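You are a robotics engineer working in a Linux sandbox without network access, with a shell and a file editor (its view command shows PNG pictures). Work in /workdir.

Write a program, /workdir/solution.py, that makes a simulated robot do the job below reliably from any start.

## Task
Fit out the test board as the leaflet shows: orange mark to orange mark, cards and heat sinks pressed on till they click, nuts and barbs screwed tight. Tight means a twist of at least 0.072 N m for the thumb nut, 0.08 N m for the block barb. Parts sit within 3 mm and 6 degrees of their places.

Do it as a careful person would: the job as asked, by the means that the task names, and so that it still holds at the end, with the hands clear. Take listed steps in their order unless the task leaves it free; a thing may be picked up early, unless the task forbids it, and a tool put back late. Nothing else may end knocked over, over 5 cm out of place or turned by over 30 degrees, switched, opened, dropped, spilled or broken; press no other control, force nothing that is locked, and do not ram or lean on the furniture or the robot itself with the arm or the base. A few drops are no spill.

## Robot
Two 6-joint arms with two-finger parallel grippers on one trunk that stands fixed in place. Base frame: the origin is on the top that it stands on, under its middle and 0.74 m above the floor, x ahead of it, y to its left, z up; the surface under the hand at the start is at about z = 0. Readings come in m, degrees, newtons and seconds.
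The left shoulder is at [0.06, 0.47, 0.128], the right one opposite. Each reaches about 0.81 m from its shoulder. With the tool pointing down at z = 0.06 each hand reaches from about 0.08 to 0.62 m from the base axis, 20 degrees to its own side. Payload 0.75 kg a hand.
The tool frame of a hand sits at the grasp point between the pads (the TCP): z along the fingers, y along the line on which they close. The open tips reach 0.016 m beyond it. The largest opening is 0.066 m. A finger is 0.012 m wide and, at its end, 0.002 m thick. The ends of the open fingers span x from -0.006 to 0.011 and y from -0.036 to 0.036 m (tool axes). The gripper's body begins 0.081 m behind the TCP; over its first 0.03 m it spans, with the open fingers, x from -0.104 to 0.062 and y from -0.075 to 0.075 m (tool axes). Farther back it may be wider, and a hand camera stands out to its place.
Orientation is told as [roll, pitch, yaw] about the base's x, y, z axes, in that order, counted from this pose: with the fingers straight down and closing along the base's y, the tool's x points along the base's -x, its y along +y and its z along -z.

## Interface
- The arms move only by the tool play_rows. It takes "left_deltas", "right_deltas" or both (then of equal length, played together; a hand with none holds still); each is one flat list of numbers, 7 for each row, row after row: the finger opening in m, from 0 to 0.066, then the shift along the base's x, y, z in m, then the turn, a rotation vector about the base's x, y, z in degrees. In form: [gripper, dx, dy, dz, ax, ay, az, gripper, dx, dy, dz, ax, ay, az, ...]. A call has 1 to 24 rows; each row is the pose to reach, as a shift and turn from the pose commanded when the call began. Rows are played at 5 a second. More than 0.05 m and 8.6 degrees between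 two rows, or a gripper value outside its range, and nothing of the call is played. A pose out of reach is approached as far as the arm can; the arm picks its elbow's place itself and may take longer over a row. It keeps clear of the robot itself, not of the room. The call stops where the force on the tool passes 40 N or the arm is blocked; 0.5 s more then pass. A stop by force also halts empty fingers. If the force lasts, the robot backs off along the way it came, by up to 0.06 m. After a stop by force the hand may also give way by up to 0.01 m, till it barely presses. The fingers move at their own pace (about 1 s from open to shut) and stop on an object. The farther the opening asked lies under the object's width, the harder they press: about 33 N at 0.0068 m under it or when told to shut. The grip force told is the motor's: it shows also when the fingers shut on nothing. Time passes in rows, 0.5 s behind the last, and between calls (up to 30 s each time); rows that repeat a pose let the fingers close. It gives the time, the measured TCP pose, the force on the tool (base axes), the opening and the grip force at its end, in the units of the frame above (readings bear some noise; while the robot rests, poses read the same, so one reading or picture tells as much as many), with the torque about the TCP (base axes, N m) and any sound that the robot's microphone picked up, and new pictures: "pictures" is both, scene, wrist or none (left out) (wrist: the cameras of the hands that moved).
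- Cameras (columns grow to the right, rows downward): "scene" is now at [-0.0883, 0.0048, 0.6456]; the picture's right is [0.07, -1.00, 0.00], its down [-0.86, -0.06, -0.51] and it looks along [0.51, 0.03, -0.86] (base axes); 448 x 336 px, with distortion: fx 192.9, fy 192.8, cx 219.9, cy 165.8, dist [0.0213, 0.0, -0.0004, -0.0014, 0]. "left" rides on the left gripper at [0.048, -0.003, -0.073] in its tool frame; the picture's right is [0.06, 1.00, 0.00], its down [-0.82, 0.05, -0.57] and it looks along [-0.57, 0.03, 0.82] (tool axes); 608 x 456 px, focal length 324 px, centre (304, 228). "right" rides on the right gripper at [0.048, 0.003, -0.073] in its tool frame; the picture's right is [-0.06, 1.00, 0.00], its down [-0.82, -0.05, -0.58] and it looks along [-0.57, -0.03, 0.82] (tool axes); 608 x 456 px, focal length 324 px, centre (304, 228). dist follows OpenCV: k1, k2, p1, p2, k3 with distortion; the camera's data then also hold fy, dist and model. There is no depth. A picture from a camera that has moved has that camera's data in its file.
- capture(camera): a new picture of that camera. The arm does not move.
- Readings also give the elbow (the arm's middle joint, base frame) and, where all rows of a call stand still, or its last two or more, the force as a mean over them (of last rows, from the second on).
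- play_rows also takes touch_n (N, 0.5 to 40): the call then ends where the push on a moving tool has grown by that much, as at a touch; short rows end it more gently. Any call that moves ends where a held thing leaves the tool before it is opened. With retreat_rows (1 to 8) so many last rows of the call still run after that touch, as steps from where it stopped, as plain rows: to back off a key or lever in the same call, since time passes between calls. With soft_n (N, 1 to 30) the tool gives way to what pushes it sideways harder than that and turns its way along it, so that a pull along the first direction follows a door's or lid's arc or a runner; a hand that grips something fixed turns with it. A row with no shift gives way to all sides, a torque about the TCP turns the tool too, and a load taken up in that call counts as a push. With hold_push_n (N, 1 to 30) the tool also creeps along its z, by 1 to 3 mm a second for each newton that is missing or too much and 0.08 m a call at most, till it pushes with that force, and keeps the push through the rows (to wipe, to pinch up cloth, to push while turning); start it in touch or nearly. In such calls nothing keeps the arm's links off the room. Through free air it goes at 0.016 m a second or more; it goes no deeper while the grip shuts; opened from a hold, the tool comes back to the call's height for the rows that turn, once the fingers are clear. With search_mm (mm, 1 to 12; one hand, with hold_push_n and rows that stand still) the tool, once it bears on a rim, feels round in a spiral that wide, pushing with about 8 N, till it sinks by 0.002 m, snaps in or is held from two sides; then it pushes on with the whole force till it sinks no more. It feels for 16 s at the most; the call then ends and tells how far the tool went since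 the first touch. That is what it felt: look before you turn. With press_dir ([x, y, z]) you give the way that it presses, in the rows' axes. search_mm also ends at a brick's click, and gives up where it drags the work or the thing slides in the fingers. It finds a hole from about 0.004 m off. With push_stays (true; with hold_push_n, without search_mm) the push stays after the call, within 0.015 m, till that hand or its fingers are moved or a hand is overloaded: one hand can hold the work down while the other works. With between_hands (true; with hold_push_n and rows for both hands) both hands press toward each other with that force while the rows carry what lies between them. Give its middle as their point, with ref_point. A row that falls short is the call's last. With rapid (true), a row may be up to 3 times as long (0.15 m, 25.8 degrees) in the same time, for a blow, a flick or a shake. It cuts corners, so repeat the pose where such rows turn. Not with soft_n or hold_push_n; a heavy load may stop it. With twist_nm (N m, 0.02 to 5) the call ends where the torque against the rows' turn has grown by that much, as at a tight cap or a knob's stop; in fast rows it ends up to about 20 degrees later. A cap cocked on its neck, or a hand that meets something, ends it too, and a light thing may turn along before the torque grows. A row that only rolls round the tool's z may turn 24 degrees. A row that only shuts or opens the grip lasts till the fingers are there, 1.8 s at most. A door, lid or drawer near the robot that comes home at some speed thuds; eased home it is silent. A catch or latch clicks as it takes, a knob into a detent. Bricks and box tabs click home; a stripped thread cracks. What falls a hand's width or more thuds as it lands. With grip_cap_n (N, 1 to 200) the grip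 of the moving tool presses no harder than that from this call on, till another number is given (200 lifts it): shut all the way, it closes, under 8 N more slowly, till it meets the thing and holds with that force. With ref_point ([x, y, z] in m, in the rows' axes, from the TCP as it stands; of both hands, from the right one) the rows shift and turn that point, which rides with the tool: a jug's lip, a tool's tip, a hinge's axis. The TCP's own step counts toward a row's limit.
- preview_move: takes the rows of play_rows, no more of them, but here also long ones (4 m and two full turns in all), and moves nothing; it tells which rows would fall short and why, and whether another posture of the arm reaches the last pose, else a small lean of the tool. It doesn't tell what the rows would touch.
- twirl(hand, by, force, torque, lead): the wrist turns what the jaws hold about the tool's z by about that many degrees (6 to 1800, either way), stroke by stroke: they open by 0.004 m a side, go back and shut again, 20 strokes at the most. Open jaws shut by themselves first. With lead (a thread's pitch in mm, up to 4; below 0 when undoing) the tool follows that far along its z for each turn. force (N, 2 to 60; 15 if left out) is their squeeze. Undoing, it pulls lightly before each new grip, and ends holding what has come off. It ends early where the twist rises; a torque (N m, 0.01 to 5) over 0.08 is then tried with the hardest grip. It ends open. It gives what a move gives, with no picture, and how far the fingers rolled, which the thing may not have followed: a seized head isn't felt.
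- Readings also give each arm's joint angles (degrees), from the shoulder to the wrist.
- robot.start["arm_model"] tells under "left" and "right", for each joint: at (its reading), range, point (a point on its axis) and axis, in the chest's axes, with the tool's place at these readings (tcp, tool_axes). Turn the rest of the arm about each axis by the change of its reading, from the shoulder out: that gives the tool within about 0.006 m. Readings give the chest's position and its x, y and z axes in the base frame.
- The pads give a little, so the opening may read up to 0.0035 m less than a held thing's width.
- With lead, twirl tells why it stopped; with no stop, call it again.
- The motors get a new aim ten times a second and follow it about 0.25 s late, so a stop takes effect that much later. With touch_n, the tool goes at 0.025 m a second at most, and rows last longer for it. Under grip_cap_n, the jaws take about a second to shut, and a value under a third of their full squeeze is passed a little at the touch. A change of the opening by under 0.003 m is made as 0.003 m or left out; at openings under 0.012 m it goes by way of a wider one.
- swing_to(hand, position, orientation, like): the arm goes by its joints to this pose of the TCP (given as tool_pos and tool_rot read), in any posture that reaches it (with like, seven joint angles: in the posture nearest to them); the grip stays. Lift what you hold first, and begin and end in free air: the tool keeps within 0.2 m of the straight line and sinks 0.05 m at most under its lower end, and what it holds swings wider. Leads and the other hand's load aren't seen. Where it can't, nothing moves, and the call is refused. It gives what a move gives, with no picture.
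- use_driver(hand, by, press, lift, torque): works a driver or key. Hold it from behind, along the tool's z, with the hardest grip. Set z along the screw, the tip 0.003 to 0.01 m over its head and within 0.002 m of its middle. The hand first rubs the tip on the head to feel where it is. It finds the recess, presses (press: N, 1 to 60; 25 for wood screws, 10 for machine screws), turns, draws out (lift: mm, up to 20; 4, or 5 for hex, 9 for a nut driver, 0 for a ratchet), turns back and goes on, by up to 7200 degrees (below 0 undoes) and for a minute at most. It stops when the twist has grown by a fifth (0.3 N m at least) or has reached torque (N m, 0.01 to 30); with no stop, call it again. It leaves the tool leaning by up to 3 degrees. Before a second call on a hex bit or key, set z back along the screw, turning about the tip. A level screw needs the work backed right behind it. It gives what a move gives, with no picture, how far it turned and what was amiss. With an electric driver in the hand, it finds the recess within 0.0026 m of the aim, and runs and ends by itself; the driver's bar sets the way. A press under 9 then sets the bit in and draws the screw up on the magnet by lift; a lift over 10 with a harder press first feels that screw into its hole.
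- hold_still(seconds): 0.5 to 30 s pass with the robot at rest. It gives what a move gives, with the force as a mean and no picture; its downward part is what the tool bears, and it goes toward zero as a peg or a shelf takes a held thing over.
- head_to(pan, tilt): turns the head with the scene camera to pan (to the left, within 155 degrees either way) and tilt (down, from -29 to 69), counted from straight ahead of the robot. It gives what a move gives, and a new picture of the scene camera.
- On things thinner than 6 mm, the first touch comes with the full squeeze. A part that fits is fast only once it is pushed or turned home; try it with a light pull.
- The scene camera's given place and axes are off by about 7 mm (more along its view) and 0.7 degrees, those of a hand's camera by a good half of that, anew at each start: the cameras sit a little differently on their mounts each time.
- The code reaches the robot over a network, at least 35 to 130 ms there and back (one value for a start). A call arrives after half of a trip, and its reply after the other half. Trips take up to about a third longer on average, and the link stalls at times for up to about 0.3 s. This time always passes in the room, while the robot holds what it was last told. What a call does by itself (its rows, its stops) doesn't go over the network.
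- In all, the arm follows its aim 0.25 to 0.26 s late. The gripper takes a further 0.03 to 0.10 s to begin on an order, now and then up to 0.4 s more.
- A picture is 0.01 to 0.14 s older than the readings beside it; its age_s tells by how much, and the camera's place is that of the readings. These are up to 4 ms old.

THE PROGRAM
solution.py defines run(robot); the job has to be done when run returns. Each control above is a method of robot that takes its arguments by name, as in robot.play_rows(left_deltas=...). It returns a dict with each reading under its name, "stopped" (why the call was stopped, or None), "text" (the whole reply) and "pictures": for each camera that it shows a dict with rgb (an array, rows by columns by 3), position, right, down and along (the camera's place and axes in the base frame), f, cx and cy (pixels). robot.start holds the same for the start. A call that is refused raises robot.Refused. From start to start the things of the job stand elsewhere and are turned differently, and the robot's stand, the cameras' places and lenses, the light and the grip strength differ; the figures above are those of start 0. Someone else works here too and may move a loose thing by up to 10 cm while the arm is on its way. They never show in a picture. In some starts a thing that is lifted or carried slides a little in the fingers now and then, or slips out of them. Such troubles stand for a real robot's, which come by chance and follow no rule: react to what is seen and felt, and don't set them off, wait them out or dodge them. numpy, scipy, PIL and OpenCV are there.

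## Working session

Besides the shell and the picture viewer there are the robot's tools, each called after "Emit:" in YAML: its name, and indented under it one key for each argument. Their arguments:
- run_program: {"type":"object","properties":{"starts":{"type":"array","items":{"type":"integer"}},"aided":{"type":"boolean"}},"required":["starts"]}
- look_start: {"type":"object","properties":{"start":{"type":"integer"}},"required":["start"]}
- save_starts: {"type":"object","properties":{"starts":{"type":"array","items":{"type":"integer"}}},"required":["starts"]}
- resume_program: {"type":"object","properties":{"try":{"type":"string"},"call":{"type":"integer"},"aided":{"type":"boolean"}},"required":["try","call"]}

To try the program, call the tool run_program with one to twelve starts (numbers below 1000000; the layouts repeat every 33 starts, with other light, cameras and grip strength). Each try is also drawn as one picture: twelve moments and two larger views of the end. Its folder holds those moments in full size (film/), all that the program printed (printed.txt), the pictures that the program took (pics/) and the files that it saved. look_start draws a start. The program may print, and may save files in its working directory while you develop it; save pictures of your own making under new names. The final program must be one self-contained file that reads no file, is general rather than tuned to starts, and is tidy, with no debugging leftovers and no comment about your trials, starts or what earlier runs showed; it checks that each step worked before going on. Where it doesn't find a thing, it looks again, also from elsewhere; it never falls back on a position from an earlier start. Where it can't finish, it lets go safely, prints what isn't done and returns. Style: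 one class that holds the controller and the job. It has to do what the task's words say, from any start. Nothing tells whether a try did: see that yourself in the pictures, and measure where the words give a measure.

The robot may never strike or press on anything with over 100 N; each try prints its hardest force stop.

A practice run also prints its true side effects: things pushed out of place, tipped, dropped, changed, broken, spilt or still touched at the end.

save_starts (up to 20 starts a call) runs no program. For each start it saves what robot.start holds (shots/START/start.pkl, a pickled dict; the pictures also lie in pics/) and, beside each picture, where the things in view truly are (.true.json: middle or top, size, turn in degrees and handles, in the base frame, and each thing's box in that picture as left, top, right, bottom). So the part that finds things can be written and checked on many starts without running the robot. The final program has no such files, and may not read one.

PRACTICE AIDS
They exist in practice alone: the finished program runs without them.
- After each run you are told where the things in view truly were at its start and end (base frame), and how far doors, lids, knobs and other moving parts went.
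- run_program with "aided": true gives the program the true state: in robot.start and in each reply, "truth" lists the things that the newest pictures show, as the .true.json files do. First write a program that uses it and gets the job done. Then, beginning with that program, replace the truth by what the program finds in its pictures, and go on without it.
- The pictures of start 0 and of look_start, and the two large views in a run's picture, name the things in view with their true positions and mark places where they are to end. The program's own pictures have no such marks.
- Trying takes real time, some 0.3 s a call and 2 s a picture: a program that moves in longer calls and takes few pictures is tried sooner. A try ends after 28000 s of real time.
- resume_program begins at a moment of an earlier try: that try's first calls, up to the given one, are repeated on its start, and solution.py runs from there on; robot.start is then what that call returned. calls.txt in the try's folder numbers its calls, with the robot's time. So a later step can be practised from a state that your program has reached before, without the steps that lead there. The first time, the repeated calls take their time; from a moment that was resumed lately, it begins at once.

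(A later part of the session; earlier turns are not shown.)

```bash
cd /workdir; cat src/40_search.py; for d in runs/028_*; do echo "--- $d"; grep -E "^Setback|GAVE UP|^LEFT|Traceback|Error|^missing|search " $d/out.txt | uniq -c | cut -c1-150; tail -1 $d/out.txt; done
```

```text
# ------------------------------------------------------------------------------------ searching pictures for models

EXPLAINED, COVERED = 254, 255
CELL, LEVELS = 3, np.arange(3, 70, 8)


def colour_names(rgb):
    """Each pixel's place in COLOURS, with the light's cast taken out."""
    logs = np.log(cv2.GaussianBlur(rgb, (0, 0), 0.8) + np.float32(6))
    red, blue, bright = logs[..., 0] - logs[..., 1], logs[..., 2] - logs[..., 1], logs.max(-1)
    pale = (np.abs(red) < 0.12) & (np.abs(blue + 0.03) < 0.18) & (bright > 4.4)
    if pale.mean() > 0.05:
        red, blue = red - np.median(red[pale]), blue - np.median(blue[pale])
    glints = cv2.GaussianBlur(np.abs(bright - cv2.GaussianBlur(bright, (0, 0), 2)), (0, 0), 2) > 0.018
    rules = {'blue': (blue > 0.13) & (red < -0.18), 'green': (red < -0.14) & (blue < 0.08),
             'red': (red > 0.4) & (blue > -0.25), 'orange': (red > 0.34) & (blue < -0.25),
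             'gold': (blue < -0.26) & (glints | (blue + red < -0.62)), 'dark': bright < 4.3,
             'grey': (np.abs(red) < 0.14) & (np.abs(blue + 0.04) < 0.24)}
    return np.select(list(rules.values()), [COLOURS.index(name) for name in rules]).astype(np.uint8)


def outline_mask(view, bodies, rim=3):
    """The pixels that the bodies cover, and a rim around them."""
    mask = np.zeros(view.rgb.shape[:2], np.uint8)
    for model, T in bodies:
        for piece in model.pieces:
            corners = carry(T, piece.corners)
            depth = project(view, corners)[1]
            front = depth > 12
            share = ((depth[front, None] - 12) / (depth[front, None] - depth[~front]))[..., None]
            cut = (1 - share) * corners[front, None] + share * corners[~front]
            if front.any():
                pixels = project(view, np.vstack([corners[front], cut.reshape(-1, 3)]))[0]
                cv2.fillConvexPoly(mask, cv2.convexHull(pixels.round().astype(np.int32)), 1)
    return cv2.dilate(mask, np.ones((2 * rim + 1, 2 * rim + 1), np.uint8)) > 0


def prepare(view):
    """Adds the maps that a search reads: the edges' doubled directions at two scales, and the colours."""
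    if hasattr(view, 'fields'):
        return
    tone = tone_of(view).astype(np.float32)
    across, down = cv2.Sobel(tone, -1, 1, 0, scale=1 / 8), cv2.Sobel(tone, -1, 0, 1, scale=1 / 8)
    add = lambda image: cv2.transform(image, np.ones((1, 3)))
    doubled = np.dstack([add(across * across - down * down), add(2 * across * down)])
    size = cv2.magnitude(doubled[..., 0], doubled[..., 1]) + 1e-6
    covered = outline_mask(view, view.blockers)
    covered[[0, -1]] = covered[:, [0, -1]] = True
    strength = edge_strength(view, np.sqrt(size), tone[..., 1]) ** 2 * ~covered
    edges = np.dstack([doubled * (strength / size)[..., None], strength])
    view.fields = []
    for blur in (float(np.clip(550 / view.pose[2, 3], 2, 4)), 1.0):
        spread = cv2.GaussianBlur(edges, (0, 0), blur)
        view.fields.append((127 * spread[..., :2] / (spread[..., 2:] + 0.16 / blur)).astype(np.int8).reshape(-1, 2))
    edgy = np.uint8(length(spread[..., :2]) > 0.15)
    edges = view.fields[1].reshape(*edgy.shape, 2) * edgy[..., None] / np.float32(127)
    spread = cv2.GaussianBlur(np.dstack([edges, length(edges)]), (0, 0), 5)
    view.edgy = cv2.dilate(255 * edgy, np.ones((7, 7), np.uint8))
    view.knotty = np.uint8(np.clip(850 * (spread[..., 2] - length(spread[..., :2])), 0, 255))
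    view.colours = np.where(covered, COVERED, colour_names(view.rgb)).astype(np.uint8)


def strokes_in(view):
    """For each pixel and for eight directions: the strongest edge close by, from 0 to 255."""
    if not hasattr(view, 'strokes'):
        tone = tone_of(view).astype(np.float32)
        across, down = cv2.Sobel(tone, -1, 1, 0, scale=1 / 8), cv2.Sobel(tone, -1, 0, 1, scale=1 / 8)
        slopes = [length(across * float(np.cos(k * np.pi / 8)) + down * float(np.sin(k * np.pi / 8))) for k in range(8)]
        view.strokes = np.dstack([cv2.dilate(np.uint8(255 * edge_strength(view, slopes[k] - 2 * slopes[k - 4], tone[..., 1]) ** 2),
                                             np.ones((3, 3), np.uint8)) for k in range(8)]).reshape(-1, 8)
    return view.strokes


def masked(view, bodies, lined=(), rim=3):
    """A copy of the view in which a search passes over the bodies, and over the edges of the lined ones."""
    prepare(view)
    lines = np.zeros(view.rgb.shape[:2], np.uint8)
    for model, T in lined:
        columns, rows = edges_in_view(model, T, view)[1].round().astype(int).T
        lines[rows, columns] = 1
    covered = outline_mask(view, bodies, rim) | (cv2.dilate(lines, np.ones((7, 7), np.uint8)) > 0)
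    return Record(**{**vars(view), 'colours': np.maximum(view.colours, covered * np.uint8(EXPLAINED))})


def pixel_index(view, flat):
    """Where the rays (x / z and y / z in the camera's frame) fall in the flattened picture."""
    rows, columns = view.rgb.shape[:2]
    u, v = flat[0] * view.f + np.float32(view.centre[0] + 0.5), flat[1] * view.f + np.float32(view.centre[1] + 0.5)
    return np.clip(v, 0, rows - 1).astype(np.int32) * columns + np.clip(u, 0, columns - 1).astype(np.int32)


def aspect_of(sight):
    polar, azimuth = np.arccos(0.9999 * sight[..., 2]), np.arctan2(sight[..., 1], sight[..., 0])
    return (polar * 8 / np.pi).astype(int) * 16 + (azimuth * 7.999 / np.pi + 8).astype(int)


def aspects_of(model):
    """For 8 x 16 directions of sight: some of the model's visible edge points and of its coloured spots."""
    if not hasattr(model, 'aspects'):
        random, edges, skin = np.random.default_rng(0), model.edges, model.skin[model.skin[:, 6] > 0]
        edges, skin, lines, spots = random.permutation(edges)[:1200], random.permutation(skin)[:300], [], []
        for polar, azimuth in (grid(range(8), range(-8, 8)) + 0.5) * np.pi / 8:
            sight = np.array([np.sin(polar) * np.cos(azimuth), np.sin(polar) * np.sin(azimuth), np.cos(polar)])
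            left, right = edges[:, 6:9] @ sight, edges[:, 9:12] @ sight
            seen = edges[np.where(edges[:, 12] > 0, left * right < 0, np.maximum(left, right) > 0.12)][:300]
            seen = seen[~hidden_by(model, 2000 * sight, seen[:, :3])] if len(seen) else edges
            share = np.cumsum(seen[:, 13] * length(np.cross(seen[:, 3:6], sight)))
            lines.append(seen[np.searchsorted(share, (np.arange(56) + 0.5) / 56 * share[-1]), :6])
            seen = skin[skin[:, 3:6] @ sight > 0.25]
            seen = seen[~hidden_by(model, 2000 * sight, seen[:, :3])] if len(seen) else skin
            spots.append(np.resize(seen[:, [0, 1, 2, 6]], (24, 4)))
        model.aspects = np.float32(lines).transpose(0, 2, 1).copy(), np.float32(spots).transpose(0, 2, 1).copy()
    return model.aspects


def likeness(model, poses, views, fine):
    """How well the pictures bear out the model at each pose, by its edges and by its colours (each up to 1).

    fine: 0 goes by the edges' main direction around each point, 1 by that right at it, 2 by any edge close to it."""
    lines, spots = aspects_of(model)
    sums, poses, size = np.zeros((4, len(poses))), np.float32(poses), length(model.corners).max()
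    for view in views:
        back = np.float32(invert(view.pose))
        place = carry(back, poses[:, :3, 3])
        ahead = np.flatnonzero((np.abs(place[:, :2]) < place[:, 2:] * (0.94, 0.7) + size).all(1)
                               & (length(place) < 480 + size))
        if not len(ahead):
            continue
        prepare(view)
        axes, place = back[:3, :3] @ poses[ahead, :3, :3], place[ahead, :, None]
        aspect = aspect_of(unit(-(place * axes).sum(1)))
        weight = np.minimum(200 / length(place[..., 0]), 1.3) ** 2
        x, y, z = (axes @ lines[aspect, :3] + place).transpose(1, 0, 2)
        dx, dy, dz = (axes @ lines[aspect, 3:]).transpose(1, 0, 2)
        x, y = x / np.maximum(z, 1), y / np.maximum(z, 1)
        dx, dy, index = dx - x * dz, dy - y * dz, pixel_index(view, (x, y))
        behind = view.colours.take(index)
        shown = behind < EXPLAINED
        doubled = np.array([dy * dy - dx * dx, -2 * dx * dy]) * (shown / (dx * dx + dy * dy + np.float32(1e-6)))
        if fine < 2:
            match = (np.moveaxis(view.fields[fine].take(index, 0), -1, 0) * doubled).sum(0) / 127
        else:
            match = strokes_in(view)[index, np.rint(np.arctan2(*doubled[::-1]) * 4 / np.pi).astype(int)] * shown / 255
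        one_sided = ((match - (match.sum(1) / (shown.sum(1) + 1e-6))[:, None]) * doubled).mean(2)
        x, y, z = (axes @ spots[aspect, :3] + place).transpose(1, 0, 2)
        names = view.colours.take(pixel_index(view, (x / np.maximum(z, 1), y / np.maximum(z, 1))))
        sums[:, ahead] += weight * [match.mean(1) - 0.7 * np.hypot(*one_sided),
                                    shown.mean(1) + 0.15 * (behind == EXPLAINED).mean(1),
                                    (names == spots[aspect, 3]).mean(1), (names < EXPLAINED).mean(1)]
    return sums[0] / (sums[1] + 0.3), sums[2] / (sums[3] + 0.3)


def distinct(kind, poses, values, count, crowd=3):
    """The best of the poses that differ from each other, no more than a crowd in one place."""
    chosen = []
    while len(chosen) < count and len(values) and values.max() > 0:
        best = poses[np.argmax(values)]
        chosen.append(best)
        away, axes = length(poses[:, :3, 3] - best[:3, 3]), np.einsum('nij,ij->nj', poses[:, :3, :3], best[:3, :3])
        heading = (1, axes[:, 0], np.abs(axes[:, 0]))[kind.folds]
        crowded = sum(length(pose[:3, 3] - best[:3, 3]) < 14 for pose in chosen) >= crowd
        alike = (away < (7 if crowd < count else 3)) & (axes[:, 2] > 0.85) & (heading > 0.85)
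        values = np.where(alike | (away < 14) & crowded, 0, values)
    return np.reshape(chosen, (-1, 4, 4))


def climb(score, poses, spread, random, rounds=6):
    """Improves each of the poses by random steps of falling size. Gives the poses and their scores, best first."""
    for k in range(rounds):
        steps = random.normal(size=(len(poses), 60, 6)) * spread * 0.72 ** k * random.uniform(0.2, 1, (len(poses), 60, 1))
        steps[:, 0] = 0
        trials = nudged(poses[:, None], steps)
        values = score(trials.reshape(-1, 4, 4), int(k >= rounds // 2)).reshape(len(poses), -1)
        poses = trials[np.arange(len(poses)), values.argmax(1)]
    order = np.argsort(-values.max(1))
    return poses[order], values.max(1)[order]


def volume_of(views, name, region, levels):
    """The mean of one of the pictures' maps, from 0 to 1, in the cells of the region at each of the levels."""
    shape = tuple((np.ptp(region, axis=0) // CELL).astype(int))
    cells, sums = region[0] + CELL * grid(*map(range, shape)), np.zeros((len(levels), *shape, 2), np.float32)
    for view in views:
        rays = np.c_[cells, np.zeros(len(cells))] - view.pose[:3, 3]
        near = ((length(rays) < 480) & (rays @ view.pose[:3, 2] > 60)).reshape(*shape, 1)
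        image = np.dstack([getattr(view, name), np.full_like(view.colours, 255)]) * (view.colours < EXPLAINED)[..., None]
        for level, height in zip(sums, levels[levels < view.pose[2, 3] - 20]):
            level += near * from_above(view, image, region[0], shape, CELL, height)
    return sums[..., 0] / (sums[..., 1] + 100)


def knots_in(views, region):
    """The places where edges of all directions meet, as on a small part, and how strongly; strongest first."""
    knots = cv2.GaussianBlur(volume_of(views, 'knotty', region, np.array([10, 16, 26])).max(0), (0, 0), 1.3)
    cells = np.argwhere((knots == cv2.dilate(knots, np.ones((7, 7)))) & (knots > 0.25))
    order = np.argsort(-knots[tuple(cells.T)])
    return region[0] + CELL * cells[order], knots[tuple(cells[order].T)]


def orientations(kind):
    """The ways in which a part may lie, each as a list of its turns about the vertical."""
    for rest in [*kind.rests, *kind.leans]:
        folds = kind.folds if abs(rest[2, 2]) > 0.9 else 1
        turns = (round(2 * np.pi * kind.radius / 6) + 8) // folds if folds else 1
        yield about(Z, np.arange(turns) * 2 * np.pi / turns / max(folds, 1)) @ rest


def dropped(kind, poses, ground, tips=False):
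    """The poses, raised or lowered till the part rests on the ground. tips: it also tips over till it lies lowest."""
    poses, points = poses.copy(), np.float32(kind.outline[::len(kind.outline) // 100 + 1])
    ground = cv2.erode(ground, np.ones((5, 5), np.uint8))
    for part in np.array_split(poses, len(poses) // 2000 + 1):
        places = carry(np.float32(part), points)
        under = height_at(ground, places)
        lifts, rows = np.float32(under - places[..., 2]), np.flatnonzero(tips & (np.ptp(under, axis=1) > 2))
        levers = np.float32(places[rows, :, :2] - part[rows, None, :2, 3]).transpose(0, 2, 1)
        for size in (0.16, 0.08, 0.08, 0.04, 0.02) * bool(len(rows)):
            slopes = np.float32(size * grid((0, -1, 1), (0, -1, 1)))
            trials = lifts[rows, None] - slopes @ levers
            best = trials.max(2).argmin(1)
            lifts[rows] = trials[np.arange(len(rows)), best]
            part[rows] = nudged(part[rows], slopes[best] @ [(0, 0, 0, 0, -1, 0), (0, 0, 0, 1, 0, 0)])
        part[:, 2, 3] += lifts.max(1)
    return poses


def poses_around(kind, place, reach):
    steps = grid(*[np.arange(-20, 21, 2)] * 2, [0])
    spots = frame(np.r_[place, 0] + steps[length(steps) < reach])
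    return (spots[:, None] @ np.vstack(list(orientations(kind)))).reshape(-1, 4, 4)


def poses_on_edges(kind, views, region, most=20000):
    """The poses in the region at which the part's upper edges lie best on edges in the pictures."""
    reach, found = int(kind.radius / CELL) + 2, []
    volume = volume_of(views, 'edgy', region + CELL * reach * np.array([[-1], [1]]), LEVELS)
    rows, columns = np.array(volume.shape[1:]) - 2 * reach
    cells = np.c_[region[0] + CELL * grid(range(rows), range(columns)), np.zeros(rows * columns)]
    for turns in orientations(kind):
        points = aspects_of(kind.model)[0][aspect_of(turns[0, 2, :3]), :3, ::2].T
        for T in turns:
            places = carry(T, points) - carry(T, kind.model.corners)[:, 2].min() * Z
            steps = np.c_[np.clip(places[:, 2] // 8, 0, len(LEVELS) - 1), places[:, :2] / CELL + reach + 0.5]
            share = sum(volume[k, i:i + rows, j:j + columns] for k, i, j in steps.astype(int)).ravel() / len(steps)
            best = np.flatnonzero(share > 0.45)
            best = best[np.argsort(-share[best])[:4 * most // len(turns)]]
            found.append((frame(cells[best]) @ T, share[best]))
    poses, shares = (np.concatenate(column) for column in zip(*found))
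    return poses[np.argsort(-shares)[:most]]
--- runs/028_start35
      1 missing [] t None
      1 Setback: the fingers do not get around the processor.
      2 Setback: the fingers missed the processor.
      1 Setback: the square heat sink is not where it was.
      1      search square heat sink [-243.  208.    8.]
      2 Setback: no grasp gets the square heat sink fitted.
      1 Setback: the fingers do not get around the narrow heat sink.
      1 Setback: no clear way for the right arm.
      1 LEFT []
saved state.pkl 1557 calls 5191 s real 168.7 s cpu, t 2468.6
--- runs/028_start36
      1 missing [('mounting spring', 1)] t None
      9 Setback: the fingers do not get around the narrow heat sink.
      1 Setback: no clear way for the left arm.
      1      search mounting spring [0. 0. 0.]
      1 Traceback (most recent call last):
      1     if s.limit and (s.t>s.limit or s.t-s.t_add>s.patience): raise TimeoutError('guard')
      1 TimeoutError: guard
saved state.pkl 859 calls 2806 s real 268.7 s cpu, t 1420.4
--- runs/028_start38
      1 missing [] t None
      1 Setback: no clear way for the left arm.
      1 Setback: the long heat sink has shifted in the fingers.
      1 LEFT []
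saved state.pkl 1454 calls 5042 s real 145.1 s cpu, t 2328.1
--- runs/028_start41
      1 missing [('block barb', 1)] t None
      1 Setback: the fingers do not get around the narrow heat sink.
      1      search block barb [0. 0. 0.]
     16 Setback: no grasp gets the block barb fitted.
      1 GAVE UP the block barb does not get fitted
      1 Setback: the memory stick is not where it was.
      1      search memory stick [ -8. 187.  22.]
      1 LEFT [('block barb', 1)]
saved state.pkl 1589 calls 5491 s real 320.3 s cpu, t 2590.7
--- runs/028_start46
      1 missing [] t None
      1 Setback: the fingers do not get around the narrow heat sink.
      1 LEFT []
saved state.pkl 1450 calls 4877 s real 141.9 s cpu, t 2222.9
--- runs/028_start47
      1 missing [] t None
      1 LEFT []
saved state.pkl 1412 calls 4866 s real 154.4 s cpu, t 2250.1
--- runs/028_start48
      1 missing [] t None
      2 Setback: the mounting spring is not where it was.
      1      search mounting spring [  99. -207.    9.]
     16 Setback: no grasp gets the mounting spring fitted.
      1 GAVE UP the mounting spring does not get fitted
      1 LEFT [('mounting spring', 1), ('thumb nut', 4), ('block barb', 2), ('memory stick', 4), ('graphics card', 1)]
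saved state.pkl 557 calls 1760 s real 159.4 s cpu, t 884.8
--- runs/028_start53
      1 missing [] t None
      1 Setback: stopped in row 8 (left hand): the held thing left the tool; the commanded pose is now the measured one.
      1 Setback: stopped in row 4 (right hand): the force on the tool passed its limit at 40 N (the readings are from after the stop); the commanded p
      1 Setback: the thumb nut is not home.
      1 Setback: the thumb nut is not where it was.
      1      search thumb nut [-44.  40.  59.]
     13 Setback: no grasp gets the thumb nut fitted.
      1 GAVE UP the thumb nut does not get fitted
     16 Setback: no grasp gets the thumb nut fitted.
      1 GAVE UP the thumb nut does not get fitted
      1 LEFT [('thumb nut', 2)]
saved state.pkl 1556 calls 5348 s real 325.0 s cpu, t 2549.6
--- runs/028_start56
      1 missing [('block barb', 1)] t None
     10 Setback: no clear way for the left arm.
      1 Setback: stopped in row 5 (left hand): the force on the tool passed its limit at 40 N (the readings are from after the stop); the commanded po
      2 Setback: stopped in row 4 (left hand): the force on the tool passed its limit at 40 N (the readings are from after the stop); the commanded po
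      1 Setback: the thumb nut does not go in.
      1 Setback: the thumb nut is not where it was.
      1      search thumb nut [ 143. -209.    8.]
      1 Setback: the block barb is not where it was.
      1      search block barb [ 101. -264.   10.]
      1 Traceback (most recent call last):
      1     if s.limit and (s.t>s.limit or s.t-s.t_add>s.patience): raise TimeoutError('guard')
      1 TimeoutError: guard
saved state.pkl 1717 calls 5983 s real 288.4 s cpu, t 2800.4
--- runs/028_start62
      1 missing [] t None
      1 Setback: the fingers do not get around the thumb nut.
      1 Setback: the block barb has slipped out.
      1 Setback: the block barb is not where it was.
      1      search block barb [-167. -226.   11.]
      1 Traceback (most recent call last):
      1     if s.limit and (s.t>s.limit or s.t-s.t_add>s.patience): raise TimeoutError('guard')
      1 TimeoutError: guard
saved state.pkl 1327 calls 4773 s real 192.9 s cpu, t 2174.2
```

```bash
cd /workdir; cat src/22_room.py | sed -n 1,145p; cat dev/tools.py
```

```text
STUDS, MEMORY_ROWS = grid((44, -44), (40, -40)), (78, -78, 102, -102)
POSTS = [(92, 85), (92, 5), (92, -27), (92, -69), (-68, 29), (-68, -29)]
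RACK_ROWS = (187, 219, 251, 283)


def slot(half):
    """A card slot along x, with a tower at each end."""
    return [box(2 * half, 8.4, (14, 21.7)), box((-half, 9 - half), 8.4, (14, 29.7)),
            box((half - 9, half), 8.4, (14, 29.7))]


def trough(outer, inner, floor, top):
    """A block with a groove; outer and inner are each a range in x and one in y."""
    (x0, x1), (y0, y1), (a0, a1), (b0, b1) = *outer, *inner
    return [box(*outer, (0, floor), seen=False), box((x0, a0), (y0, y1), (0, top)), box((a1, x1), (y0, y1), (0, top)),
            box((x0, x1), (y0, b0), (0, top)), box((x0, x1), (b1, y1), (0, top))]


BOARD = build([
    box((-92, 156), 268, (0, 5)), box((-82, 146), 244, (5, BOARD_TOP)), box(51.4, 44, (14, 17.8)),
    box((82, 102), (12, 78), (14, 16.5)), box((77, 107), (-63, -33), (14, 16.5)), box((-74, -62), 44, (14, 16.5)),
    box((82, 122), (107, 118), (14, 27)), box((82, 136), (-119, -106), (14, 29)),
    *[drum(4, (14, 23.5), at) for at in POSTS], *[drum(8, (14, 26.8), at) for at in STUDS],
    *[drum(4, (14, 53.7), at) for at in STUDS], *placed(frame((134, 10, 0)) @ about(Z, np.pi / 2), slot(48.8)),
    *[piece for y in MEMORY_ROWS for piece in placed(frame(y * Y), slot(73))]], 3)
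PCB = build(BOARD.pieces[1:], 200)
STORES = build([
    *[piece for y in RACK_ROWS for piece in trough(((-88, 72), (y - 16, y + 16)), ((-76, 60), (y - 4, y + 4)), 4, 18)],
    *trough(((105, 149), (172, 348)), ((116, 134), (184, 336)), 4, 28),
    box((-85, 59), (-348, -172), (0, 4)), box((-73, -49), (-221, -195), (0, 14)),
    *[drum(3.4, (0, 10), at) for at in grid((-13, 27), (-197, -239, -281, -323))],
    *[piece for y in (-272, -318) for piece in ring(22, 14.2, (0, 10), (-58, y))]], 3)
RACK = build([box((-88, 72), (171, 299), (0, 18)), box((105, 149), (172, 348), (0, 28))], 200)
ROOM = build([box((-460, 440), (630, 640), (0, 3000)), box((432, 440), (-760, 640), (0, 3000)),
              box((-88, 160), (-760, -450), (0, 22)), box((-75, 145), (-760, -470), (0, 105)),
              box((215, 440), (-760, -580), (0, 280))], 200)
MAST = build([drum(96, (0, 50)), drum(80, (0, 110)), drum(60, (0, 900))], 200)
ARM_FOOT = build([drum(212, (-128, -116)), drum(136, (-128, -40)), box((-195, 0), 115, (-128, -55))], 200)
LEAFLET = build([solid(np.vstack([grid((-96, 96), (-210, 210), [0]), grid([52.5], (-210, 210), [265])]), seen=False),
                 mark([(-96.3, -210, 0), (-96.3, 210, 0), (52.2, 210, 265), (52.2, -210, 265)], (-0.87, 0, 0.49), 'grey')], 6)
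# The leaflet may stand anywhere in here until it has been seen.
LEAFLET_ROOM = build([solid(np.vstack([grid((205, 440), (-275, 310), [0]), grid((355, 440), (-275, 310), [275])]))], 200)
TABLE = np.array([(-360, -440), (415, 595)])
MAP_CORNER, MAP_SHAPE = np.array([-460, -760]), (900, 1400)
MARGINS, SIDE_MARGINS = (0.8, 3, 7, 14, 24), (1, 3, 8, 12, 20)

# ------------------------------------------------------------------------------------ the hands

TIP, PAD_MIDDLE = 16.0, 3.2


def finger(side):
    """One finger with its inner face at y = 0. The marks are the lines of its outline that the camera sees."""
    body = np.array([(-1.7, 0, TIP), (8.2, 0, TIP), (-1.7, 1.8, TIP), (8.2, 1.8, TIP), (15.3, 13, -15), (-10, 13, -15),
                     (-22, 0, -57), (26, 0, -57), (-22, 26, -57), (26, 26, -57), *grid((-22, 26), (0, 26), [-74])])
    lines = np.array([(body[3], body[4]), (body[1], body[0]), (body[0], (-13.3, 2.8, -30))])
    flip, toward = np.array([1, side, 1]), unit((48, 0, -73))
    return build([solid(body * flip, seen=False)], 2), build(
        [box(1, 1, (-300, -299), seen=False), *[mark(line * flip, toward) for line in lines]], 2)


def outline_points(model, spacing):
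    """Points all over a model, about that far apart."""
    dense = build([solid(piece.corners) for piece in model.pieces if piece.normal is None], spacing / 2)
    points = np.vstack([dense.edges[:, :3], dense.skin[:, :3]])
    return np.vstack([model.corners, points[np.unique(np.floor(points / spacing), axis=0, return_index=True)[1]]])


FINGERS, FINGER_LINES = ({side: finger(side)[k] for side in (-1, 1)} for k in (0, 1))
PALM = build([box(44, 152, (-99, -73)), box((-104, 25), 50, (-137, -96)), box((-124, -60), 50, (-145, -112)),
              box((20, 66), 44, (-112, -66)), box(64, 64, (-225, -130))], 200)
UPPER = build([box(44, 56, (110, 270)), box((-25, 85), 96, (255, 325))], 200)
FORE = build([box(50, 96, (-25, 90)), box(56, 64, (90, 325))], 200)
FINGER_POINTS = np.vstack([points[(points[:, 2] <= high) & (points[:, 2] > low)] for points, high, low in (
    (outline_points(FINGERS[1], 3.5), TIP, 6), (outline_points(FINGERS[1], 8), 6, -25),
    (outline_points(FINGERS[1], 16), -25, -80))])
PALM_POINTS = np.vstack([outline_points(build(PALM.pieces[:-1], 200), 18), outline_points(build(PALM.pieces[-1:], 200), 40)])
UPPER_POINTS, FORE_POINTS = outline_points(UPPER, 70), outline_points(FORE, 70)
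HAND_MARKS = np.array([(0, 0, TIP), (0, 75, -75), (0, -75, -75)])


def hand_points(opening):
    """Points on the hand, and for each the least margin (a place in MARGINS) that it keeps."""
    one = FINGER_POINTS + opening / 2 * Y
    points = np.vstack([one, one * (1, -1, 1), PALM_POINTS])
    return points, (points[:, 2] < 6).astype(int) + (points[:, 2] < -40)


def off_own_body(arm, q):
    """Whether the robot, going by its readings, lets the hand be that near to the arm's foot and to the mast."""
    tools, clear = frame(SHOULDERS[arm.name]) @ forward(q), np.ones(len(q), bool)
    for axis, below, above in ((SHOULDERS[arm.name][:2], (112, 118, 118, 112, 109, 110, 118), 80), ((0, 0), (62,) * 7, 40)):
        near = length(tools[:, :2, 3] - axis) < 310
        x, y, z = np.moveaxis(carry(np.float32(tools[near]), np.float32(hand_points(66)[0][::3])) - (*axis, 0), -1, 0)
        low_down = np.interp(np.abs(np.arctan2(y, x)), np.arange(7) * 20 * DEG, below)
        clear[near] &= (np.hypot(x, y) > np.where(z < 115, low_down, above)).all(1)
    return clear


def hand_bodies(tool, opening):
    return [(FINGERS[side], tool @ frame(side * opening / 2 * Y)) for side in (-1, 1)] + [(PALM, tool)]


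def touching(points, margin, bodies):
    """Which points come nearer to one of the bodies (a model and its frame) than the margin."""
    hit, margin = np.zeros(points.shape[:-1], bool), np.broadcast_to(margin, points.shape[:-1])
    for model, T in bodies:
        corners = carry(T, model.corners)
        near = ((points > corners.min(0) - MARGINS[-1]) & (points < corners.max(0) + MARGINS[-1])).all(-1)
        if near.any():
            hit[near] |= distance_to(model, carry(invert(T), points[near])) < margin[near]
    return hit


def heap(heights, model, T):
    """Raises a height map (1 mm cells, heights in 0.1 mm) to the top of a model."""
    normals = model.planes[:, :3] @ T[:3, :3].T
    planes = np.float32(np.c_[normals, model.planes[:, 3] - normals @ T[:3, 3] - 0.2])
    solids = [piece for piece in model.pieces if piece.normal is None]
    for piece, own in zip(solids, np.split(planes, model.firsts[1:])):
        corners = carry(T, piece.corners)[:, :2] - MAP_CORNER
        low, high = np.clip([corners.min(0), corners.max(0) + 2], 0, MAP_SHAPE).astype(int)
        x, y = (np.arange(low[k], high[k], dtype=np.float32) + MAP_CORNER[k] for k in (0, 1))
        top, bottom = np.full((2, len(x), len(y)), [[[3000]], [[-1000]]], np.float32)
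        for a, b, c, d in own:
            level = -(a * x[:, None] + b * y + d) / (c if abs(c) > 1e-5 else 1e-5)
            top, bottom = (np.minimum(top, level), bottom) if c > -1e-5 else (top, np.maximum(bottom, level))
        window = heights[low[0]:high[0], low[1]:high[1]]
        window[:] = np.maximum(window, np.where(top >= bottom, 10 * top - 2, 0))


def cell_of(points):
    i = np.clip(points[..., 0] + np.float32(0.5 - MAP_CORNER[0]), 0, MAP_SHAPE[0] - 1).astype(np.int32)
    j = np.clip(points[..., 1] + np.float32(0.5 - MAP_CORNER[1]), 0, MAP_SHAPE[1] - 1).astype(np.int32)
    return i * MAP_SHAPE[1] + j


def height_at(heights, points):
    return heights.take(cell_of(points)) / 10


def with_margins(heights):
    """The height map grown by each of the margins."""
    return np.stack([cv2.dilate(heights, np.ones((2 * side + 1,) * 2, np.uint8)) + np.int16(10 * margin)
                     for side, margin in zip(SIDE_MARGINS, MARGINS)])
import sys,time,pickle,os,glob; sys.path.insert(0,'/workdir/dev')
from job import *
np.set_printoptions(precision=2,suppress=True,linewidth=190)
MODELS=dict(F1=FINGERS[1],F0=FINGERS[-1],PALM=PALM,FORE=FORE,UPPER=UPPER,**{k.name:k.model for k in KINDS}); KIND={k.name:k for k in KINDS}
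def load(run,tag=None,ns=None,state='state.pkl'):
    d=glob.glob(f'/workdir/runs/{run}')[0]; st=pickle.load(open(d+'/'+state,'rb')); arms={a['name']:Record(**a) for a in st['arms']}; V=[]
    for f in sorted(glob.glob(d+'/w/*.pkl'),key=lambda f:int(os.path.basename(f)[:-4])):
        if ns is not None and int(os.path.basename(f)[:-4]) not in ns: continue
        m=pickle.load(open(f,'rb'))
        if tag is not None and m['tag'] not in ([tag] if isinstance(tag,str) else tag): continue
        v=Record(**m); v.rgb=cv2.imread(f[:-3]+'png')[:,:,::-1].copy(); v.centre=np.array([303.5,227.5]); v.arm=arms[m['arm']]; v.run=run
        v.blockers=[(MODELS[n],T) for n,T in v.blockers]; v.cover=[(MODELS[n],T) for n,T in v.cover]
        V.append(v)
    st=Record(**st); st.arms=list(arms.values()); st.dir=d
    st.shift=np.r_[np.round((st.base[:2,3]-(-303,-25))/50)*50+(-303,-25),0]
    return V,st
def truth(st):
    return [(k[0],np.array(k[1:])+st.shift,t.get('yaw',t.get('turn')),t) for k,t in st.things.items()]
def dummy(st):
    j=Job.__new__(Job); j.random=np.random.default_rng(0); j.arms=st.arms; j.base=st.base; j.parts=[]; j.leaflet=st.leaflet; j.maps={}
    for a in j.arms: a.load=None
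    j.furnish(); return j
def vis(model,T,v,others=()):
    E=model.edges; eye=(invert(T)@v.pose)[:3,3]; d=unit(eye-E[:,:3]); a,b=(d*E[:,6:9]).sum(1),(d*E[:,9:12]).sum(1)
    k=np.nonzero(np.where(E[:,12]>0,a*b<0,np.maximum(a,b)>0.1))[0]
    return k[~hidden_by(model,eye,E[k,:3])]
def crop(v,items,centre,half,size=380,gamma=0.8,upright=True):
    """virtual camera aimed at centre, showing +-half mm, z up; items=[(model,T)]"""
    c=np.array(centre,float); d=c-v.pose[:3,3]; P=facing(d,-Z if abs(unit(d)[2])<0.97 else -X,v.pose[:3,3]); f=size/2/half*length(d)
    w=Record(pose=P,f=f,centre=np.array([size/2,size/2])); K=lambda u:np.array([[u.f,0,u.centre[0]],[0,u.f,u.centre[1]],[0,0,1]])
    im=cv2.warpPerspective(v.rgb,K(v)@v.pose[:3,:3].T@P[:3,:3]@np.linalg.inv(K(w)),(size,size),flags=cv2.INTER_CUBIC|cv2.WARP_INVERSE_MAP)
    im=(255*(im/255.)**gamma).astype(np.uint8)
    for m,T,*col in items:
        k=vis(m,T,v)
        for p in project(w,carry(T,m.edges[k,:3]))[0]:
            if np.abs(p).max()<1e4: cv2.circle(im,(int(p[0]*4),int(p[1]*4)),4,col[0] if col else (255,0,255),-1,cv2.LINE_AA,2)
    cv2.putText(im,str(getattr(v,'n','')),(2,12),0,0.4,(255,255,0),1); return im
def ortho(v,T,xr,yr,z,res=0.15,gamma=0.8,tick=10):
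    """plane z of frame T; image x = T.x to the right, image y = T.y up"""
    w=Record(pose=invert(T)@v.pose,f=v.f,centre=v.centre); sh=(int((xr[1]-xr[0])/res),int((yr[1]-yr[0])/res))
    im=from_above(w,v.rgb,(xr[0],yr[0]),sh,res,z); im=np.ascontiguousarray((255*(im/255.)**gamma).astype(np.uint8).transpose(1,0,2)[::-1])
    return ticks(im,xr,yr,res,tick)
def ticks(im,xr,yr,res,tick):
    for x in np.arange(np.ceil(xr[0]/tick)*tick,xr[1],tick):
        for y in np.arange(np.ceil(yr[0]/tick)*tick,yr[1],tick):
            p=(int((x-xr[0])/res),int(im.shape[0]-1-(y-yr[0])/res)); cv2.drawMarker(im,p,(255,0,255) if x==0 or y==0 else (0,255,255),cv2.MARKER_CROSS,5,1)
            if y-tick<yr[0]: cv2.putText(im,'%d'%x,(p[0]-8,im.shape[0]-3),0,0.33,(255,0,0),1)
            if x-tick<xr[0]: cv2.putText(im,'%d'%y,(0,p[1]+3),0,0.33,(255,0,0),1)
    return im
def sheet(ims,cols,out='a'):
    H=max(i.shape[0] for i in ims);W=max(i.shape[1] for i in ims); ims=[np.pad(i,((0,H-i.shape[0]),(0,W-i.shape[1]),(0,0))) for i in ims]
    while len(ims)%cols: ims.append(np.zeros_like(ims[0]))
    cv2.imwrite(f'/workdir/v/{out}.png',np.vstack([np.hstack(ims[k:k+cols]) for k in range(0,len(ims),cols)])[:,:,::-1])
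def flow(ims,width,out='a'):
    rows=[[]]
    for i in ims:
        if rows[-1] and sum(j.shape[1] for j in rows[-1])+i.shape[1]>width: rows.append([])
        rows[-1].append(i)
    R=[]
    for r in rows:
        H=max(i.shape[0] for i in r); a=np.hstack([np.pad(i,((0,H-i.shape[0]),(0,0),(0,0))) for i in r]); R.append(np.pad(a,((0,0),(0,max(0,width-a.shape[1])),(0,0))))
    cv2.imwrite(f'/workdir/v/{out}.png',np.vstack(R)[:,:,::-1])
def thing(st,name,near=None):
    c=[(carry(st.base,np.array([k[1:]]))[0],t) for k,t in st.things.items() if k[0]==name]
    return min(c,key=lambda c:length(c[0]-near)) if near is not None else c[0]
def aim(V):
    """point where the views' aim rays meet"""
    A=np.zeros((3,3));b=np.zeros(3)
    for v in V: r=v.pose[:3,:3]@unit((0,110-228,324)); M=np.eye(3)-np.outer(r,r); A+=M; b+=M@v.pose[:3,3]
    return np.linalg.solve(A,b)
def share(model,T,V,blockers=(),w=0.6):
    a=b=0
    for v in V:
        P,px,n,s=edges_in_view(model,T,v,blockers(v) if callable(blockers) else blockers)
        if len(P):
            o,st=edge_profiles(v,px,n,3); a+=s@(st*np.exp(-0.5*(o/w)**2)).max(1); b+=s.sum()
    return a/max(b,1)
def fingermask(v):
    return []
def dims(make,P,sets,free=None,rounds=3,span=1.2,doubt=None,step=1.5,blockers=()):
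    """sets=[[T,views]]; coordinate search on the edge share"""
    P=dict(P)
    for r in range(rounds):
        m=build(make(Record(**P)),step)
        if doubt is not None:
            for s in sets: s[0]=fit_edges([(m,v,blockers(v) if callable(blockers) else blockers) for v in s[1]],s[0],doubt,reaches=(6,3,2) if r==0 else (2,2))[0]
        for k in (free or P):
            xs=P[k]+np.linspace(-1,1,7)*span*0.55**r
            sc=[np.mean([share(m,s[0],s[1],blockers,0.9 if r==0 else 0.6) for s in sets]) for m in (build(make(Record(**{**P,k:x})),step) for x in xs)]
            i=int(np.argmax(sc)); x=xs[i]
            if 0<i<6: x+=(xs[1]-xs[0])*(sc[i+1]-sc[i-1])/(4*sc[i]-2*sc[i+1]-2*sc[i-1]+1e-12)
            P[k]=round(float(x),2)
    m=build(make(Record(**P)),step); print(P,'share',[round(share(m,s[0],s[1],blockers),2) for s in sets]); return P,m
def revive(run,at=None):
    """A job as it was at a checkpoint (the last one up to call at)."""
    d=glob.glob(f'/workdir/runs/{run}')[0]; f=d+'/state.pkl'
    if at is not None: f=d+'/w/at%d.pk'%max(n for n in (int(f.split('at')[-1][:-3]) for f in glob.glob(d+'/w/at*.pk')) if n<=at)
    st=pickle.load(open(f,'rb')); j=Job.__new__(Job); j.random=np.random.default_rng(0); j.maps={}
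    j.parts=[Record(**{**p,'kind':KIND[p['kind']]}) for p in st['parts']]
    j.arms=[Record(**{**a,'load':None if a['load'] is None else j.parts[a['load']]}) for a in st['arms']]
    j.base,j.leaflet=st['base'],st['leaflet']; j.blanks=[(KIND[k],p) for k,p in st['blanks']]; j.furnish(); j.things=st['things']; j.note=lambda *a:None; j.mishaps=[]; return j
def why(j,part,pose=None,rise=LIFT):
    pose=part.pose if pose is None else pose; kind=part.kind; tools=pose@kind.tool
    for arm in j.arms:
        q=joints_for(arm,tools); above=carry(tools,PALM.corners)[...,2].min(1)>5
        r=above&within_range(arm,q,2*DEG); b=r&within_range(arm,joints_for(arm,backed(tools,STAND_OFF)),1.5*DEG); u=b&within_range(arm,joints_for(arm,raised(tools,rise)),1.5*DEG)
        o=u&off_own_body(arm,q); f=np.isfinite(j.reach_costs(arm,tools,kind.width,part,rise))
        print('   ',arm.name,'above',above.sum(),'range',r.sum(),'backed',b.sum(),'raised',u.sum(),'own',o.sum(),'free',f.sum(),np.flatnonzero(f)[:20])
def gname(kind,g):
    n=[i for i,h in enumerate(kind.grasps) if h is g]
    return n[0] if n else 'IMPROVISED skew %.0f span %.0f'%(length(gap(g.start,g.tool)[3:])/DEG,g.span)
```

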